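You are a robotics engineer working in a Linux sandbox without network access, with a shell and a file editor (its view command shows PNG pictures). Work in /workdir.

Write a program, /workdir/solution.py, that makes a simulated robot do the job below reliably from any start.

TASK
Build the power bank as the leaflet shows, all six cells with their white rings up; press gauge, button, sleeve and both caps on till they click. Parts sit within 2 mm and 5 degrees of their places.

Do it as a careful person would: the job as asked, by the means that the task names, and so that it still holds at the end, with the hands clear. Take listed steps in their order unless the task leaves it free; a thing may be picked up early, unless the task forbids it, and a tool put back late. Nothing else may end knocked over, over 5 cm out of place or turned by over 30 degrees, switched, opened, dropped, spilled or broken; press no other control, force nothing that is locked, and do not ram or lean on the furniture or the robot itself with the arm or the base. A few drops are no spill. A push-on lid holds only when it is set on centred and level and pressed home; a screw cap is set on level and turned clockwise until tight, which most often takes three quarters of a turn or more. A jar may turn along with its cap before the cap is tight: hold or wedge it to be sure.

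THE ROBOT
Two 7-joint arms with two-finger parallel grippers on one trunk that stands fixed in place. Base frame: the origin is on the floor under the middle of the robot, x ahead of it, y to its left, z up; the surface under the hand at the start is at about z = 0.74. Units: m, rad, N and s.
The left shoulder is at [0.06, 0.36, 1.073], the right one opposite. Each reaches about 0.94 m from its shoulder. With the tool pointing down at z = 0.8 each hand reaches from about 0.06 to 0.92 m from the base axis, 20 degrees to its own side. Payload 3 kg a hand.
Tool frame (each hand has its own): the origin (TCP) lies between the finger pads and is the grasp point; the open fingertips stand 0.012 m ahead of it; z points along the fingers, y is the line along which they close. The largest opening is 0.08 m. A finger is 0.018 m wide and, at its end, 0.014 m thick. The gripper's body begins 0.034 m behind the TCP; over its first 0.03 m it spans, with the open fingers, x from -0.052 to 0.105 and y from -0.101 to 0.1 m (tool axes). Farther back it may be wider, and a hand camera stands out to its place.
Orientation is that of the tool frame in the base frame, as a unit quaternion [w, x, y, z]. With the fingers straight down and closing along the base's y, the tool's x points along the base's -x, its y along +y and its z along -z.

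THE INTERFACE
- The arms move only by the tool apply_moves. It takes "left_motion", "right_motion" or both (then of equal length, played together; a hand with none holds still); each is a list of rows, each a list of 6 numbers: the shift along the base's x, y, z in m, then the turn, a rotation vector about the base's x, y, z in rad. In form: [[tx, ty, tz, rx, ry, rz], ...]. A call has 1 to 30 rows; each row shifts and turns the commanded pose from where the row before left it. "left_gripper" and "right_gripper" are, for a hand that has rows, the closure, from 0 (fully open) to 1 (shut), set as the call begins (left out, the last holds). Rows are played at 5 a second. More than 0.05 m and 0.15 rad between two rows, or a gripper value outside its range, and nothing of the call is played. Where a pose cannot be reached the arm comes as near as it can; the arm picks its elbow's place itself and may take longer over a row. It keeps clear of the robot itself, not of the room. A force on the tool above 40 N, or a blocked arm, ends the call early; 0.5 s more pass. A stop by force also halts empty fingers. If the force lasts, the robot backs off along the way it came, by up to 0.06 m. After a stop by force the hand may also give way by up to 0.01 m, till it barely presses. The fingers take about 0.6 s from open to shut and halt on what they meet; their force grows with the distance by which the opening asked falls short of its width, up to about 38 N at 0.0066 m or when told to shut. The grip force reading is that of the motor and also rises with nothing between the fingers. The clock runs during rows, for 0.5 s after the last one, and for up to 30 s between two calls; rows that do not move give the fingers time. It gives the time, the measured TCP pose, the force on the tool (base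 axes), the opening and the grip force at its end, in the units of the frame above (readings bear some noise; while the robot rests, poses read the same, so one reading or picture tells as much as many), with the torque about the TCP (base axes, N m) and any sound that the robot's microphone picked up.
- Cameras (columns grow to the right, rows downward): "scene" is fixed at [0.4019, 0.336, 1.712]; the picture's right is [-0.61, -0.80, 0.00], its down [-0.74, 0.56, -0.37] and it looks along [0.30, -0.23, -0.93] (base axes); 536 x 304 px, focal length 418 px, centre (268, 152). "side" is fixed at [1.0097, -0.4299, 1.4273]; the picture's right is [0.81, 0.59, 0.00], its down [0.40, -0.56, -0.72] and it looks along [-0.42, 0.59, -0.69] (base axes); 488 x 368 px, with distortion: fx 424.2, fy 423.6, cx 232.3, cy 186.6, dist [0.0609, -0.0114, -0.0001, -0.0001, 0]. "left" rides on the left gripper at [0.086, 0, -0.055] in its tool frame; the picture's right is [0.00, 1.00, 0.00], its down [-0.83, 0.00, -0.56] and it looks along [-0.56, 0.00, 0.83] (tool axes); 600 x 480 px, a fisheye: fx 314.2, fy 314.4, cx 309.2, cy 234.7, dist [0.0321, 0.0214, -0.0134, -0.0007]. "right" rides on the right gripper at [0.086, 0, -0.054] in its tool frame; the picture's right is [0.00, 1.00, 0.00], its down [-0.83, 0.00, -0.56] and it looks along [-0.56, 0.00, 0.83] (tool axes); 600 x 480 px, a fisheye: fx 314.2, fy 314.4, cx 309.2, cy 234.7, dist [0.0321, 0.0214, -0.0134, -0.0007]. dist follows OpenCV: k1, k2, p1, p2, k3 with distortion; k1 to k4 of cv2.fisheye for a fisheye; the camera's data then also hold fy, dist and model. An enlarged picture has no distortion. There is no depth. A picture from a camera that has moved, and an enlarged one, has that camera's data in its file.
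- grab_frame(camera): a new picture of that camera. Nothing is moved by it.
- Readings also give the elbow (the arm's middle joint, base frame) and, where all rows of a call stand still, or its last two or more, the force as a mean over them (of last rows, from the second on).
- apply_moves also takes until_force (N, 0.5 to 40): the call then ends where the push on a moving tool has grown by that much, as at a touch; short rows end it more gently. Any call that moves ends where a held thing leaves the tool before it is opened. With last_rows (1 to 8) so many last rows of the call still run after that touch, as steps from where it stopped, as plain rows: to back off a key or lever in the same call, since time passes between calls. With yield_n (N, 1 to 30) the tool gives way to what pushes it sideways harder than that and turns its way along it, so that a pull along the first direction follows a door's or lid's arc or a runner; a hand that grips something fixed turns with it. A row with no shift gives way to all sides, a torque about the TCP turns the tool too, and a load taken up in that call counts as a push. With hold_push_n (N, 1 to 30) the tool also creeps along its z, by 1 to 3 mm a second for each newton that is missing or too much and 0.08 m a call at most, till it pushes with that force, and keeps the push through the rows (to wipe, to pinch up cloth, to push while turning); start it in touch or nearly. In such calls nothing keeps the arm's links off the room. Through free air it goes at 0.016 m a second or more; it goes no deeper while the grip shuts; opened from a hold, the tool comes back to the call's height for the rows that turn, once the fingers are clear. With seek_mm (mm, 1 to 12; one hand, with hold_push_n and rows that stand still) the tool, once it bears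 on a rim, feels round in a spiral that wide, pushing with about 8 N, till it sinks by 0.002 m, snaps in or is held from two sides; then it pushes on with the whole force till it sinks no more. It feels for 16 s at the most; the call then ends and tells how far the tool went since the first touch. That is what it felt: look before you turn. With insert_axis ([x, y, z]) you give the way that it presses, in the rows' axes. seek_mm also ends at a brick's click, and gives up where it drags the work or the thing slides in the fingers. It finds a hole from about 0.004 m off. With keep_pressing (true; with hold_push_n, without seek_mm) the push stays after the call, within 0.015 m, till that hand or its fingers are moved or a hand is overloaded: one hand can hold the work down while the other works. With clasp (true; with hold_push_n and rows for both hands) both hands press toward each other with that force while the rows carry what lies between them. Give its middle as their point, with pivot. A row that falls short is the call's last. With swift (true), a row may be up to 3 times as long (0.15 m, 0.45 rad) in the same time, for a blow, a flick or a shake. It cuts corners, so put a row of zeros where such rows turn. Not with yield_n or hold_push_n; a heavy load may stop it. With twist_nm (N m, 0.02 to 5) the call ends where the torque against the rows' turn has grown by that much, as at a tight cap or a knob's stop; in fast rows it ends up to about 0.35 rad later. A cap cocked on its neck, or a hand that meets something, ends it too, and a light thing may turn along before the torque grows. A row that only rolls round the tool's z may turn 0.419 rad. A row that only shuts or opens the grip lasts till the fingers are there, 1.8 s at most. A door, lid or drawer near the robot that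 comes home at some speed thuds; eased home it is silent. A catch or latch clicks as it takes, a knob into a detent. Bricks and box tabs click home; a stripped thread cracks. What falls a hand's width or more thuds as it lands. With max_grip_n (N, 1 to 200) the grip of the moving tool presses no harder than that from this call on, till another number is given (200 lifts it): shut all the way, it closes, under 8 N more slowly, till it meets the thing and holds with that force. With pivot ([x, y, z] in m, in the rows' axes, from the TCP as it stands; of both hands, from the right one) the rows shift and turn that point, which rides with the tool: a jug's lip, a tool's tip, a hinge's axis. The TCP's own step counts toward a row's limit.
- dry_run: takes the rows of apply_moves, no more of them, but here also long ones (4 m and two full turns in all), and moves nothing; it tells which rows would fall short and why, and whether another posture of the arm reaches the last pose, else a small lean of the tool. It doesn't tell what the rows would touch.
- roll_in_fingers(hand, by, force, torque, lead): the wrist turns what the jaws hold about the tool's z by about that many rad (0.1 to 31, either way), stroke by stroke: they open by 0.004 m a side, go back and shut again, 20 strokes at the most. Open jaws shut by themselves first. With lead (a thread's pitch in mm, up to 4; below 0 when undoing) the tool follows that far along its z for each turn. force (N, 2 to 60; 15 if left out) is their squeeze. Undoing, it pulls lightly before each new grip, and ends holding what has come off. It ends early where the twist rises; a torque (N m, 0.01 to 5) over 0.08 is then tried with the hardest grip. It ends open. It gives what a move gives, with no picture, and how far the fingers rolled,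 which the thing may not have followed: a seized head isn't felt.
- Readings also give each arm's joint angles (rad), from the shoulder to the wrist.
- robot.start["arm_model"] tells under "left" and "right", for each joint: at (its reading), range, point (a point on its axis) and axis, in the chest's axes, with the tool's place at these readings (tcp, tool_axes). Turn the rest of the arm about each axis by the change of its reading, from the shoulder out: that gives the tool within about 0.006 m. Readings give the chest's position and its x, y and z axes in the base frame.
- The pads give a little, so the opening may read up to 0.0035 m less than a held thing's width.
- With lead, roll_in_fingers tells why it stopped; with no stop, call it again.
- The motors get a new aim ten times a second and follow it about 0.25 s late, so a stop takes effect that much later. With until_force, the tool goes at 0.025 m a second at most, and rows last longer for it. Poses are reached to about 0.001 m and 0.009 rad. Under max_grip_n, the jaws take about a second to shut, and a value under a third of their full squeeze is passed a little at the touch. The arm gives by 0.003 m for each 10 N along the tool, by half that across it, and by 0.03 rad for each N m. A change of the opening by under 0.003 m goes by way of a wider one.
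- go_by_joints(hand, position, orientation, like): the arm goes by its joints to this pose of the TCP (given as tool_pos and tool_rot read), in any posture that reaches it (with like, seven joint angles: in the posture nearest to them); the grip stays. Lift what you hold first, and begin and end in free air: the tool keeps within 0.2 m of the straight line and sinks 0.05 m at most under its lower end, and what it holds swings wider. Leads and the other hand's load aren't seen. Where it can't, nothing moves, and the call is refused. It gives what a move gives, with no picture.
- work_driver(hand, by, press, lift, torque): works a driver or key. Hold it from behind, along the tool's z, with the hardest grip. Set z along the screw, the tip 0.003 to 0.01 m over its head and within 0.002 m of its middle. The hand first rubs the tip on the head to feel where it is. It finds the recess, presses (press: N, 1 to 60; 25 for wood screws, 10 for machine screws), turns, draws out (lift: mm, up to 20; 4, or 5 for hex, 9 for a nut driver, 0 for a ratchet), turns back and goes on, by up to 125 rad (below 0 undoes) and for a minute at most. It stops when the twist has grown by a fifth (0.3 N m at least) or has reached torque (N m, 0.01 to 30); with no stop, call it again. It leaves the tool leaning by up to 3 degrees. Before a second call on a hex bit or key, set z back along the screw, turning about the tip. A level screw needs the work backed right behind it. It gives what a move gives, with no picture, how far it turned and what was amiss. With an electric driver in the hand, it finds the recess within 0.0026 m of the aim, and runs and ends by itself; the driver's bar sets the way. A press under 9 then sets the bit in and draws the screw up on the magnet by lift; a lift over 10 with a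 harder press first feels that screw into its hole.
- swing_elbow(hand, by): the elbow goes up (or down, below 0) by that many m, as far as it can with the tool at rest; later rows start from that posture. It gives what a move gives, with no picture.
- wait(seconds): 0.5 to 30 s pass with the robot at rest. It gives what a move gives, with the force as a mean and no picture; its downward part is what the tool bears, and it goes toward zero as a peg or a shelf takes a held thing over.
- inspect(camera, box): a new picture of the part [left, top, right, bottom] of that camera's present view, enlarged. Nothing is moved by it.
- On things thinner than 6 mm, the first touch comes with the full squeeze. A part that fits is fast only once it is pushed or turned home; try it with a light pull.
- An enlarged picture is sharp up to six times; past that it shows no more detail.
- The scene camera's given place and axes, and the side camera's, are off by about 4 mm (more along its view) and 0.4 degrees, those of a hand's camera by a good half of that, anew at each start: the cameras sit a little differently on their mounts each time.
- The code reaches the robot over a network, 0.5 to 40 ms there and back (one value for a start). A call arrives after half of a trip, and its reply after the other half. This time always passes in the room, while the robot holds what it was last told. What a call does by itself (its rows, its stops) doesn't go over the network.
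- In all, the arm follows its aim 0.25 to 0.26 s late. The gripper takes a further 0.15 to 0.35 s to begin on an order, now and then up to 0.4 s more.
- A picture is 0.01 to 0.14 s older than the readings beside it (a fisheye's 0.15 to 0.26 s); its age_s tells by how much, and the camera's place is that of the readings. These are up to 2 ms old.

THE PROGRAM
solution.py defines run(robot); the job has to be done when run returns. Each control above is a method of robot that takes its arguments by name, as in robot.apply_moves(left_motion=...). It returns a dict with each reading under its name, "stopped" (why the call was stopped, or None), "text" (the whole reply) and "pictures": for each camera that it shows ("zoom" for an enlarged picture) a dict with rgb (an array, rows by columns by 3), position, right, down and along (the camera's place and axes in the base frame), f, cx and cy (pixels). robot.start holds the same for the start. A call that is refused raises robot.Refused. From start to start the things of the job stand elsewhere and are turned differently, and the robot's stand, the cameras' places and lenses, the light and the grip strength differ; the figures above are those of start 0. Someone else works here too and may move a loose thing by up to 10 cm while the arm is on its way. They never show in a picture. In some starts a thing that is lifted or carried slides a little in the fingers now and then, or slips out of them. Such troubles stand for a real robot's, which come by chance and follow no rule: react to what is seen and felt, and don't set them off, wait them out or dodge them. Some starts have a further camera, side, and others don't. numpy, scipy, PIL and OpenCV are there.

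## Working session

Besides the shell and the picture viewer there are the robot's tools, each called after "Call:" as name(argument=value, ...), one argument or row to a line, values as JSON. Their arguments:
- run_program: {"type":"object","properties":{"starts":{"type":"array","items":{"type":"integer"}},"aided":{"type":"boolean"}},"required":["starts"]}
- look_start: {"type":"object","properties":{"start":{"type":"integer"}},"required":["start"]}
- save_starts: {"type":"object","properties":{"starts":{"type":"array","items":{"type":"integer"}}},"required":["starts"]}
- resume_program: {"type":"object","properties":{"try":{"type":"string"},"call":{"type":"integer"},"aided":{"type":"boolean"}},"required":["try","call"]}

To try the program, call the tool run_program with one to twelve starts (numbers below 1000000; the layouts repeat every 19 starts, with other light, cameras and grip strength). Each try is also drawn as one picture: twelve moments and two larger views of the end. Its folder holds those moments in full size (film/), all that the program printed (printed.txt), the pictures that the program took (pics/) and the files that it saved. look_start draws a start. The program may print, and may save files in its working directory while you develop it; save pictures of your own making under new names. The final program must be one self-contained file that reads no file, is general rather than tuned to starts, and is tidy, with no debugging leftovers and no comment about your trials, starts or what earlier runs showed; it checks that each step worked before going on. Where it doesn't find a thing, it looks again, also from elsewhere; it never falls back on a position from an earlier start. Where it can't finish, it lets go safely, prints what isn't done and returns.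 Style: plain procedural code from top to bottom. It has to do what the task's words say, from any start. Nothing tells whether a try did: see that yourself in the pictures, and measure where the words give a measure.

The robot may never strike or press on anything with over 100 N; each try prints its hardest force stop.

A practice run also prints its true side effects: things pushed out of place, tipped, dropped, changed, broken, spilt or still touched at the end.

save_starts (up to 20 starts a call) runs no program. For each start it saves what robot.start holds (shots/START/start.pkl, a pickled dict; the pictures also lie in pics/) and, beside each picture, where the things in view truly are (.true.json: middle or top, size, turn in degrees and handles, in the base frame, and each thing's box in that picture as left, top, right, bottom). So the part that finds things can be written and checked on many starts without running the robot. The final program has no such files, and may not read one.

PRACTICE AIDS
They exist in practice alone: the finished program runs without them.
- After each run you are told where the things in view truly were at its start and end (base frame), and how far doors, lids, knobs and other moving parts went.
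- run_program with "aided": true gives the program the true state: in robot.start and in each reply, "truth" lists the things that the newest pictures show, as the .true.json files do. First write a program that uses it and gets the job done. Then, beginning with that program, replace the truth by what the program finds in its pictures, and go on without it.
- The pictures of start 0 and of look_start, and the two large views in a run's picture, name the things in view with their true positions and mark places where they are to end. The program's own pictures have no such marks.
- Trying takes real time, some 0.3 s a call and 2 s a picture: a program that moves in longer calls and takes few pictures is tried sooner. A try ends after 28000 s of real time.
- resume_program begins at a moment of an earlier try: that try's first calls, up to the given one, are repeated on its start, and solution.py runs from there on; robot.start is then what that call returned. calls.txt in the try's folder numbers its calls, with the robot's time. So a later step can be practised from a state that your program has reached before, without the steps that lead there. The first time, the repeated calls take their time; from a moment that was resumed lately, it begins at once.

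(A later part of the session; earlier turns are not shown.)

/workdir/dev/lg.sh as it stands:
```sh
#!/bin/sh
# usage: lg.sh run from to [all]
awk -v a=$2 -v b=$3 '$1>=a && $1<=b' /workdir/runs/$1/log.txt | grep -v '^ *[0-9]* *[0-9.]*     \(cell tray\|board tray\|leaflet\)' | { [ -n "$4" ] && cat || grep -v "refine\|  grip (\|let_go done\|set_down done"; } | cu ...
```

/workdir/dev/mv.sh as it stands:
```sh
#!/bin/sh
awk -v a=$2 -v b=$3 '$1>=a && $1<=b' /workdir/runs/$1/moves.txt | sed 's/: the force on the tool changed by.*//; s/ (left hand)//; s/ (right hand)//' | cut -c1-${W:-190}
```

Call:
run_program(
  starts=[40,41,45,46],
  aided=true,
)

```text
start 40: the program ran to its end; ended at 311 s after 207 calls; force stops 0; side effects: pb lower is still touched; picture: runs/027_start40/film.png
truly, at the start (base frame, m): case foot middle [0.779, 0.15, 0.745], turned -85.0 degrees; green contact board middle [0.785, 0.255, 0.755], turned -90.0 degrees; grey cell spacer middle [0.785, 0.332, 0.751], turned -90.0 degrees; red cell spacer middle [0.771, 0.42, 0.753], turned -137.0 degrees; round cell middle [0.693, 0.125, 0.772], turned -117.0 degrees; round cell middle [0.616, 0.478, 0.772], turned 15.0 degrees; round cell middle [0.87, 0.287, 0.77], turned -89.0 degrees; round cell middle [0.583, 0.226, 0.777], turned -101.0 degrees; round cell middle [0.795, 0.492, 0.772], turned 33.0 degrees; round cell middle [0.655, 0.334, 0.777], turned -95.0 degrees; yellow contact board middle [0.635, 0.045, 0.755], turned -90.0 degrees; blue power board middle [0.717, 0.229, 0.751], turned -1.0 degrees; charge gauge middle [0.838, -0.106, 0.75], turned 170.0 degrees; orange button middle [0.566, -0.016, 0.745], turned 91.0 degrees; case sleeve middle [0.734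, -0.015, 0.785], turned -32.0 degrees; top cap middle [0.704, -0.201, 0.744], turned -78.0 degrees
truly, at the end (base frame, m): case foot middle [0.641, -0.092, 0.75], turned -17.0 degrees; green contact board middle [0.642, -0.092, 0.75], turned 163.0 degrees; grey cell spacer middle [0.641, -0.092, 0.776], turned 163.0 degrees; red cell spacer middle [0.771, 0.42, 0.753], turned -136.0 degrees; round cell middle [0.693, 0.125, 0.772], turned -117.0 degrees; round cell middle [0.616, 0.478, 0.772], turned 15.0 degrees; round cell middle [0.87, 0.287, 0.77], turned -89.0 degrees; round cell middle [0.583, 0.226, 0.777], turned -101.0 degrees; round cell middle [0.795, 0.492, 0.772], turned 33.0 degrees; round cell middle [0.655, 0.334, 0.777], turned -95.0 degrees; yellow contact board middle [0.636, 0.046, 0.755], turned -90.0 degrees; blue power board middle [0.717, 0.229, 0.751], turned -1.0 degrees; charge gauge middle [0.838, -0.106, 0.75], turned 170.0 degrees; orange button middle [0.566, -0.016, 0.745], turned 91.0 degrees; case sleeve middle [0.734, -0.015, 0.785], turned -32.0 degrees; top cap middle [0.704, -0.201, 0.744], turned -78.0 degrees

start 41: the program ran to its end; ended at 431 s after 280 calls; force stops 0; side effects: pb lower is still touched; picture: runs/027_start41/film.png
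truly, at the start (base frame, m): case foot middle [0.797, 0.149, 0.745], turned -100.0 degrees; green contact board middle [0.785, 0.255, 0.755], turned -90.0 degrees; grey cell spacer middle [0.762, 0.465, 0.749], turned -174.0 degrees; red cell spacer middle [0.585, 0.481, 0.751], turned -146.0 degrees; round cell middle [0.684, 0.154, 0.772], turned -135.0 degrees; round cell middle [0.557, 0.239, 0.772], turned 45.0 degrees; round cell middle [0.883, 0.452, 0.772], turned -125.0 degrees; round cell middle [0.606, 0.198, 0.772], turned -43.0 degrees; round cell middle [0.553, 0.34, 0.772], turned -92.0 degrees; round cell middle [0.707, 0.495, 0.772], turned -25.0 degrees; yellow contact board middle [0.635, 0.045, 0.755], turned -90.0 degrees; blue power board middle [0.788, -0.124, 0.76], turned 125.0 degrees; charge gauge middle [0.724, -0.155, 0.748], turned 47.0 degrees; orange button middle [0.55, -0.044, 0.745], turned 123.0 degrees; case sleeve middle [0.612, 0.128, 0.78], turned 176.0 degrees; top cap middle [0.62, -0.111, 0.749], turned 125.0 degrees
truly, at the end (base frame, m): case foot middle [0.735, -0.044, 0.75], turned -118.0 degrees; green contact board middle [0.735, -0.044, 0.75], turned -118.0 degrees; grey cell spacer middle [0.73, -0.042, 0.776], turned -118.0 degrees; red cell spacer middle [0.585, 0.481, 0.751], turned -146.0 degrees; round cell middle [0.684, 0.154, 0.772], turned -135.0 degrees; round cell middle [0.557, 0.239, 0.772], turned 45.0 degrees; round cell middle [0.883, 0.452, 0.772], turned -125.0 degrees; round cell middle [0.606, 0.198, 0.772], turned -43.0 degrees; round cell middle [0.553, 0.34, 0.772], turned -92.0 degrees; round cell middle [0.707, 0.495, 0.772], turned -25.0 degrees; yellow contact board middle [0.635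, 0.045, 0.755], turned -90.0 degrees; blue power board middle [0.79, -0.124, 0.76], turned 126.0 degrees; charge gauge middle [0.724, -0.156, 0.748], turned 47.0 degrees; orange button middle [0.55, -0.044, 0.745], turned 123.0 degrees; case sleeve middle [0.612, 0.128, 0.78], turned 176.0 degrees; top cap middle [0.62, -0.111, 0.749], turned 125.0 degrees
Trouble with the grey: the grey has slid in the fingers.

start 45: the program ran to its end; ended at 438 s after 278 calls; force stops 0; side effects: pb lower is still touched; picture: runs/027_start45/film.png
truly, at the start (base frame, m): case foot middle [0.747, 0.168, 0.745], turned -99.0 degrees; green contact board middle [0.785, 0.255, 0.755], turned -90.0 degrees; grey cell spacer middle [0.756, 0.336, 0.751], turned -145.0 degrees; red cell spacer middle [0.734, 0.504, 0.748], turned 91.0 degrees; round cell middle [0.786, 0.432, 0.777], turned 75.0 degrees; round cell middle [0.724, 0.234, 0.777], turned -10.0 degrees; round cell middle [0.602, 0.475, 0.772], turned -120.0 degrees; round cell middle [0.605, 0.22, 0.777], turned 34.0 degrees; round cell middle [0.873, 0.398, 0.772], turned 15.0 degrees; round cell middle [0.665, 0.218, 0.777], turned 21.0 degrees; yellow contact board middle [0.635, 0.045, 0.755], turned -90.0 degrees; blue power board middle [0.628, 0.118, 0.756], turned -47.0 degrees; charge gauge middle [0.552, 0.1, 0.745], turned -119.0 degrees; orange button middle [0.924, -0.185, 0.745], turned 165.0 degrees; case sleeve middle [0.712, -0.183, 0.783], turned 20.0 degrees; top cap middle [0.644, 0.113, 0.747], turned 161.0 degrees
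truly, at the end (base frame, m): case foot middle [0.623, -0.086, 0.75], turned 2.0 degrees; green contact board middle [0.623, -0.086, 0.75], turned -178.0 degrees; grey cell spacer middle [0.623, -0.086, 0.772], turned -178.0 degrees; red cell spacer middle [0.734, 0.504, 0.748], turned 91.0 degrees; round cell middle [0.786, 0.431, 0.777], turned 75.0 degrees; round cell middle [0.723, 0.233, 0.777], turned -10.0 degrees; round cell middle [0.602, 0.475, 0.772], turned -120.0 degrees; round cell middle [0.604, 0.22, 0.777], turned 33.0 degrees; round cell middle [0.873, 0.398, 0.772], turned 15.0 degrees; round cell middle [0.664, 0.217, 0.777], turned 21.0 degrees; yellow contact board middle [0.637, 0.045, 0.755], turned -90.0 degrees; blue power board middle [0.629, 0.118, 0.756], turned -45.0 degrees; charge gauge middle [0.552, 0.1, 0.745], turned -119.0 degrees; orange button middle [0.924, -0.185, 0.745], turned 165.0 degrees; case sleeve middle [0.713, -0.183, 0.783], turned 19.0 degrees; top cap middle [0.645, 0.114, 0.747], turned 162.0 degrees
Trouble with the green: the fingers missed the green.

start 46: the program ran to its end; ended at 379 s after 245 calls; force stops 0; side effects: pb lower is still touched; picture: runs/027_start46/film.png
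truly, at the start (base frame, m): case foot middle [0.806, 0.15, 0.745], turned 109.0 degrees; green contact board middle [0.785, 0.255, 0.755], turned -90.0 degrees; grey cell spacer middle [0.737, 0.323, 0.751], turned -85.0 degrees; red cell spacer middle [0.79, 0.519, 0.748], turned 9.0 degrees; round cell middle [0.669, 0.435, 0.777], turned 19.0 degrees; round cell middle [0.721, 0.228, 0.777], turned 61.0 degrees; round cell middle [0.787, 0.399, 0.777], turned -69.0 degrees; round cell middle [0.696, 0.189, 0.772], turned -97.0 degrees; round cell middle [0.627, 0.51, 0.772], turned 19.0 degrees; round cell middle [0.574, 0.14, 0.772], turned -155.0 degrees; yellow contact board middle [0.622, 0.04, 0.755], turned -88.0 degrees; blue power board middle [0.64, 0.143, 0.746], turned -167.0 degrees; charge gauge middle [0.594, -0.213, 0.745], turned -62.0 degrees; orange button middle [0.584, 0.181, 0.745], turned 123.0 degrees; case sleeve middle [0.751, -0.214, 0.78], turned 75.0 degrees; top cap middle [0.701, -0.086, 0.749], turned -35.0 degrees
truly, at the end (base frame, m): case foot middle [0.618, -0.091, 0.75], turned 1.0 degrees; green contact board middle [0.618, -0.09, 0.75], turned -179.0 degrees; grey cell spacer middle [0.619, -0.092, 0.772], turned -179.0 degrees; red cell spacer middle [0.79, 0.519, 0.748], turned 9.0 degrees; round cell middle [0.669, 0.435, 0.777], turned 19.0 degrees; round cell middle [0.721, 0.228, 0.777], turned 61.0 degrees; round cell middle [0.787, 0.399, 0.777], turned -69.0 degrees; round cell middle [0.696, 0.189, 0.772], turned -97.0 degrees; round cell middle [0.627, 0.51, 0.772], turned 19.0 degrees; round cell middle [0.574, 0.14, 0.772], turned -155.0 degrees; yellow contact board middle [0.623, 0.04, 0.755],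 turned -88.0 degrees; blue power board middle [0.64, 0.143, 0.746], turned -167.0 degrees; charge gauge middle [0.594, -0.213, 0.745], turned -62.0 degrees; orange button middle [0.584, 0.181, 0.745], turned 123.0 degrees; case sleeve middle [0.751, -0.214, 0.78], turned 75.0 degrees; top cap middle [0.701, -0.086, 0.749], turned -36.0 degrees
```

```bash
cd /workdir; for s in 40 41 45 46; do echo == $s; cut -c1-330 runs/027_start$s/x.txt; done; dev/lg.sh 027_start45 20 110 | grep -i 'green' | cut -c1-160
```

```text
== 40
  99 hook calls 6 off [-0.13 -0.99] end [3.34 0.07 0.64] F [-0.1 -0.6 -0.1] [632. -96. 750.] -15.0/0 -> [634. -96. 750.] -16.0/0 
 115 hook calls 6 off [ 0.93 -0.36] end [4.77 2.06 0.57] F [0.  0.1 0.5] [634. -96. 750.] -16.0/0 -> [638. -94. 750.] -15.0/0 
 131 hook calls 6 off [0.93 0.37] end [3.68 1.97 0.89] F [-0.3 -0.7  0.8] [637. -93. 750.] -15.0/0 -> [640. -91. 750.] -15.0/0 
 145 rub calls 4 off [ 0.88 -0.47] end [ 2.37 -0.15  3.85] F [-1.3 -1.  -0.3] [640. -92. 750.] -15.0/0 -> [640. -92. 750.] -16.0/0 (2.4 -0.2 3.9|-0.3)
 158 seek calls 4 off [-0.99  0.15] end [-0.66  3.32  0.76] F [ 1.3 -1.   1.7] [640. -92. 750.] -16.0/0 -> [639. -89. 750.] -16.0/0 time: 236.1
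 186 hook calls 18 off [-0.8 -0.6] end [-1.08 -0.55 11.53] F [ 0.8 -0.4  0. ] [639. -89. 750.] -16.0/0 -> [641. -92. 750.] -17.0/0 the grey doesn't go in
 206 rub calls 11 off [-0.12 -0.99] end [1.17 0.01 3.9 ] F [-0.6  1.1 -0.6] [641. -92. 750.] -17.0/0 -> [641. -92. 750.] -16.0/0 (0.2 -1.2 5.1|2.5) (-1.6 -1.5 5.4|2.4) (0.4 -2.1 5.0|2.4) (-0.1 -0.3 5.3|1.9) (-2.1 -1.1 5.2|2.1) (-1.6 -3.3 5.3|0.6) (1.6 -1.7 5.4|1.6) (1.2 0.0 3.9|-0.6)
== 41
  92 hook calls 6 off [ 0.96 -0.29] end [ 2.41 -4.72  0.64] F [0.  0.3 0.2] [733. -48. 750.] -120.0/0 -> [737. -53. 750.] -120.0/0 
 118 hook calls 16 off [0.7  0.71] end [-0.39  0.72 12.23] F [-0.6 -0.6 -0.5] [738. -52. 750.] -120.0/0 -> [738. -52. 750.] -120.0/0 the grey doesn't go in
 167 hook calls 6 off [ 0.46 -0.89] end [0.25 3.45 0.54] F [-1.1  0.1  0.1] [738. -52. 750.] -120.0/0 -> [738. -49. 750.] -120.0/0 
 190 hook calls 11 off [-0.59  0.81] end [ 0.53 -2.03  0.81] F [0.1 0.2 0.5] [738. -50. 750.] -120.0/0 -> [739. -52. 750.] -120.0/0 
 206 hook calls 6 off [-1.   -0.07] end [-1.17  2.1   0.76] F [ 0.1  0.9 -0.3] [739. -52. 750.] -120.0/0 -> [738. -49. 750.] -119.0/0 
 226 rub calls 10 off [-0.53  0.85] end [0.8  0.21 3.1 ] F [-0.5  0.3 -0.9] [736. -49. 750.] -119.0/0 -> [737. -48. 750.] -119.0/0 (-0.3 1.0 5.2|2.7) (-1.4 0.9 5.4|2.9) (-0.1 0.2 4.8|-0.2) (-0.1 2.4 5.3|2.5) (-2.2 2.3 5.2|1.2) (-1.4 -0.1 5.0|2.4) (0.8 0.2 3.1|-0.9)
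 240 seek calls 4 off [-0.72 -0.69] end [-2.22 -0.93  0.55] F [ 0.9 -4.1  4.8] [737. -48. 750.] -119.0/0 -> [736. -49. 750.] -118.0/0 time: 372.9
 256 hook calls 6 off [ 0.64 -0.77] end [-0.29  2.82  0.54] F [ 0.2 -0.2  0.6] [735. -47. 750.] -118.0/0 -> [734. -44. 750.] -118.0/0 
 279 rub calls 13 off [-0.52  0.85] end [-4.78  1.78  4.97] F [-0.1  0.4  1.4] [735. -44. 750.] -118.0/0 -> [735. -44. 750.] -118.0/0 (-1.3 1.7 5.3|1.6) (-2.8 1.5 5.2|3.1) (-0.9 1.3 5.3|1.4) (-1.7 3.1 5.1|1.4) (-3.6 2.2 5.2|2.4) (-2.5 0.4 5.0|2.7) (-0.4 1.1 5.3|0.8) (-0.1 3.4 5.2|1.7) (-2.6 4.0 5.2|2.3) (-4.8 1.8 5.0|1.4)
== 45
 170 hook calls 6 off [-0.9  -0.44] end [1.37 1.59 0.71] F [ 0.1 -0.3  0.1] [621. -90. 750.] 0.0/0 -> [621. -89. 750.] 1.0/0 
 186 hook calls 6 off [ 0.08 -1.  ] end [1.38 1.68 0.71] F [-0.2 -0.4 -0.4] [621. -90. 750.] 1.0/0 -> [622. -89. 750.] 1.0/0 
 202 hook calls 6 off [ 0.38 -0.93] end [1.9  1.15 0.6 ] F [ 0.8 -0.3 -0.2] [623. -89. 750.] 1.0/0 -> [624. -89. 750.] 1.0/0 
 225 rub calls 13 off [ 0.18 -0.98] end [-1.96 -1.03  0.48] F [ 0.6 -0.5  1.7] [624. -88. 750.] 1.0/0 -> [622. -90. 750.] 1.0/0 (0.4 -1.5 5.1|2.8) (-0.7 -1.7 5.0|0.2) (0.6 -1.6 5.0|2.0) (-0.3 -0.0 5.0|-0.1) (-0.9 -0.5 5.3|2.1) (0.0 -2.9 4.9|2.3) (1.8 -1.4 4.9|1.1) (1.3 -0.0 5.2|2.3) (-1.1 1.2 4.1|0.0) (-2.0 -1.0 0.5|1.7)
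 239 seek calls 4 off [ 0.28 -0.96] end [2.88 4.05 0.44] F [-0.3  3.2  4. ] [622. -90. 750.] 1.0/0 -> [624. -87. 750.] 1.0/0 time: 380.4
 255 hook calls 6 off [-0.84  0.54] end [1.79 3.13 0.48] F [ 0.  -0.8  0.4] [624. -87. 750.] 1.0/0 -> [625. -85. 750.] 2.0/0 
 277 rub calls 12 off [-0.48 -0.88] end [-1.16  0.13  1.19] F [ 0.   0.9 -0.1] [625. -85. 750.] 2.0/0 -> [623. -86. 750.] 2.0/0 (0.3 -1.5 5.2|2.8) (-1.1 -1.8 5.0|2.7) (0.5 -1.8 5.2|3.2) (0.5 -0.3 5.1|2.2) (-1.5 -1.1 5.1|2.5) (-1.0 -2.4 5.3|1.3) (0.9 -1.7 5.4|1.2) (1.3 -0.1 4.9|2.6) (-1.2 0.1 1.2|-0.1)
== 46
 144 hook calls 6 off [ 0.83 -0.56] end [2.91 0.99 0.74] F [ 0.5  1.  -0.1] [ 614. -101.  750.] 0.0/0 -> [ 616. -100.  750.] -1.0/0 
 160 hook calls 6 off [-0.14  0.99] end [2.75 3.54 0.67] F [-0.2  0.5  0. ] [ 616. -100.  750.] -1.0/0 -> [618. -97. 750.] -1.0/0 
 176 hook calls 6 off [-0.72 -0.69] end [2.23 2.11 0.8 ] F [0.4 0.1 0.8] [618. -97. 750.] -1.0/0 -> [619. -96. 750.] -2.0/0 
 196 rub calls 9 off [0.86 0.51] end [ 2.57 -1.1   0.81] F [-0.7  0.5  2.3] [619. -96. 750.] -2.0/0 -> [620. -98. 750.] -1.0/0 (3.4 -0.2 5.4|2.3) (1.7 -0.7 5.2|2.4) (3.2 -0.2 5.5|1.1) (3.4 1.7 5.5|2.1) (1.3 0.8 4.0|-0.3) (2.6 -1.1 0.8|2.3)
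 210 seek calls 4 off [-0.69 -0.72] end [-0.3   5.54  0.81] F [-0.9 -0.4  0.4] [620. -98. 750.] -1.0/0 -> [619. -93. 750.] 0.0/0 time: 328.9
 226 hook calls 6 off [-1.   -0.07] end [2.   3.26 0.73] F [ 0.6 -0.8 -0.8] [619. -93. 750.] 0.0/0 -> [620. -90. 750.] 0.0/0 
 244 rub calls 8 off [-0.01 -1.  ] end [-1.16  0.27  2.4 ] F [ 0.  -0.3 -0.6] [620. -90. 750.] 0.0/0 -> [618. -91. 750.] 1.0/0 (0.8 -1.0 5.3|2.3) (-0.7 -1.3 5.2|2.1) (1.0 -1.4 5.3|1.0) (0.3 0.2 5.3|1.5) (-1.2 0.3 2.4|-0.6)
  29   49.6 ==== STEP 1 green real 69
  29   49.6 PLAN green : green left stage cost 2.8 from (784.83 255.22 754.03) yaw 90.05 tilt 0.00 to (698.25 -0.75 745.00) yaw 105.00 tilt 0.00 w 44 m 0.006 to
  35   60.5 EXAMINE green (785.50 254.54 752.70) yaw 90.20 tilt 1.06 err [ 0.5 -0.5 -1.4] yaw 0.2 T0   0.6s
  35   60.5 PLAN green : green left stage cost 2.9 from (785.50 254.54 752.70) yaw 90.20 tilt 1.06 to (734.25 -0.75 745.00) yaw -120.00 tilt 0.00 w 44 m 0.003 t
  45   78.9   TROUBLE in take the fingers missed the green
  45   78.9 TAKE green (784.35 254.67 754.78) yaw 90.22 tilt 0.61 err [-0.7  2.7  0.7] yaw 0.2 T0   0.5s
  45   78.9 >> Trouble with the green: the fingers missed the green.
  88  129.2     green (785.30 252.89 754.02) yaw 90.13 tilt 0.00 0.90
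  88  129.2 ==== STEP 1 green real 228
  88  129.2 PLAN green : green left stage cost 2.8 from (785.30 252.89 754.02) yaw 90.13 tilt 0.00 to (698.25 -0.75 745.00) yaw 105.00 tilt 0.00 w 44 m 0.006 to
  92  163.3 EXAMINE green (785.81 251.66 754.00) yaw 90.12 tilt 0.01 err [ 0.8 -0.3 -0.1] yaw 0.1 T0 flat  0.2s
  92  163.3 PLAN green : green left stage cost 2.8 from (785.81 251.66 754.00) yaw 90.12 tilt 0.01 to (698.25 -0.75 745.00) yaw 105.00 tilt 0.00 w 44 m 0.006 to
 101  175.0 TAKE green (786.45 251.56 765.98) yaw 72.75 tilt 0.21 err [-4.6  1.6 -0.1] yaw 1.8 T0 flat  0.4s
 110  190.0 PLAN green : green left seat cost 0.4 from (697.92 -0.59 745.00) yaw 105.00 tilt 0.00 to (620.67 -88.98 748.00) yaw 0.06 tilt 0.00 w 44 m 0.006 tool
```

```bash
cd /workdir && for s in 40 41 45 46; do grep -h -B2 -A1 'felt\|spiral\|sank\|seek' runs/027_start$s/moves.txt | cut -c1-330; done; dev/mv.sh 027_start45 33 46 | cut -c1-150;  dev/mv.sh 027_start45 93 103 | cut -c1-150; grep -n "seek_mm" runs/027_start40/calls.txt | cut -c1-400
```

```text
 155  227.0 l move<insert 4 (639.50 -91.20 773.60) yaw -106.10 tilt 0.00 F [-1.  -0.4  0.1] gap 43.6/23 q0.6 
 156  228.1 l lower<insert 10 (639.30 -91.30 772.70) yaw -106.10 tilt 0.00 F [ 0.9 -0.3  1. ] gap 43.6/24 q0.6 stopped in row 3 (left hand): the force on the tool changed by as much as was asked; the commanded pose now lies on the row's line, as far along as the tool got
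 157  236.1 l insert 3 (638.90 -87.70 768.20) yaw -106.10 tilt 0.11 F [ 1.3 -1.   1.7] gap 43.6/22 q0.6 the left tool went since the first touch: [-0.0007, 0.0036, -0.0046] | stopped in row 3 (left hand): it sank and bears again, or is held from two sides; the com
 159  238.5 l insert 9 (639.20 -88.20 784.20) yaw -106.10 tilt 0.00 F [ 0.4 -0.6 -0.1] gap 43.6/23 q0.6 
 207  312.9 l move<insert 4 (617.90 -101.80 775.50) yaw -90.00 tilt 0.81 F [ 0.4 -1.   0. ] gap 43.3/38 q0.5 
 208  314.7 l lower<insert 10 (618.50 -100.80 773.30) yaw -90.00 tilt 0.81 F [ 0.7 -0.2  1.5] gap 43.3/38 q0.5 stopped in row 6 (left hand): the force on the tool changed by as much as was asked; the commanded pose now lies on the row's line, as far along as the tool got
 209  328.9 l insert 3 (618.60 -94.40 768.80) yaw -89.84 tilt 0.70 F [-0.9 -0.4  0.4] gap 43.3/38 q0.5 the left tool went since the first touch: [-0.0001, 0.0068, -0.0046] | stopped in row 3 (left hand): it sank and bears again, or is held from two sides; the com
 211  331.2 l insert 9 (619.30 -93.80 784.90) yaw -89.84 tilt 0.70 F [ 0.6 -1.4  0. ] gap 43.3/38 q0.5 
  34   60.5 l move<travel<examine 15 (779.80 244.10 855.40) yaw 56.97 tilt 0.23 F [ 0.   0.3 -0.1] gap 55.9/0 q0.6 
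  38   68.4 l move<travel<take 30 (801.90 252.10 797.20) yaw -146.03 tilt 0.81 F [-0.8  1.  -0.5] gap 49.7/0 q0.1 
  39   70.7 l move<travel<take 9 (804.30 255.00 778.50) yaw -179.89 tilt 1.09 F [ 0.5  0.5 -0.7] gap 49.7/0 q0.2 
  41   72.8 l move<take 6 (803.30 255.30 769.40) yaw -179.89 tilt 0.67 F [ 0.1 -0.1 -0.7] gap 49.7/0 q0.2 
  42   73.8 l settle<take 2 (803.00 254.20 768.30) yaw -179.89 tilt 0.67 F [ 0.   0.  -0.2] gap 49.7/0 q0.2 
  43   74.7 l settle<take 2 (802.70 255.30 768.10) yaw -179.89 tilt 0.67 F [ 0.5 -0.2  0.7] gap 49.7/0 q0.2 
  44   77.2 l take 5 (802.70 254.30 767.90) yaw -179.54 tilt 0.62 F [0.1 0.5 1.3] gap 0.1/20 q0.2 
  45   78.9 l take 4 (802.50 254.50 767.90) yaw -179.54 tilt 0.51 F [ 0.  -1.  -0.2] gap 49.9/0 q0.2 
  46   80.3 l move<travel<go_home<clear_hands 4 (801.40 255.40 798.10) yaw -179.54 tilt 0.51 F [ 0.4 -0.4  0.3] gap 49.9/0 q0.2 
  95  166.5 l move<travel<take 7 (787.50 251.40 777.40) yaw -17.25 tilt 0.16 F [-0.6  0.2  0. ] gap 55.8/0 q0.2 
  97  168.5 l move<take 6 (787.20 251.50 768.30) yaw -17.25 tilt 0.16 F [-0.5  0.9 -0.4] gap 55.8/0 q0.2 
  98  169.4 l settle<take 2 (786.10 251.70 767.30) yaw -17.25 tilt 0.16 F [ 1.   0.7 -0.4] gap 55.8/0 q0.2 
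  99  171.6 l lower<take 8 (786.20 251.70 764.30) yaw -17.25 tilt 0.16 F [-0.1 -0.4  0. ] gap 55.8/0 q0.2 
 100  173.5 l take 5 (785.90 251.80 764.40) yaw -17.25 tilt 0.26 F [-0.3 -0.3  0.9] gap 43.1/26 q0.2 
 101  175.0 l move<take 5 (786.50 251.50 776.50) yaw -17.25 tilt 0.26 F [0.4 0.5 0.6] gap 43.1/26 q0.2 
 102  176.6 l move<travel<set_down 5 (786.40 251.80 834.00) yaw -17.25 tilt 0.26 F [ 0.1  0.9 -0.4] gap 43.1/26 q0.2 
 103  180.5 l move<travel<set_down 17 (697.40 -0.20 783.30) yaw 14.82 tilt 0.23 F [ 0.1 -0.1  0.2] gap 43.1/26 q0.6 
```

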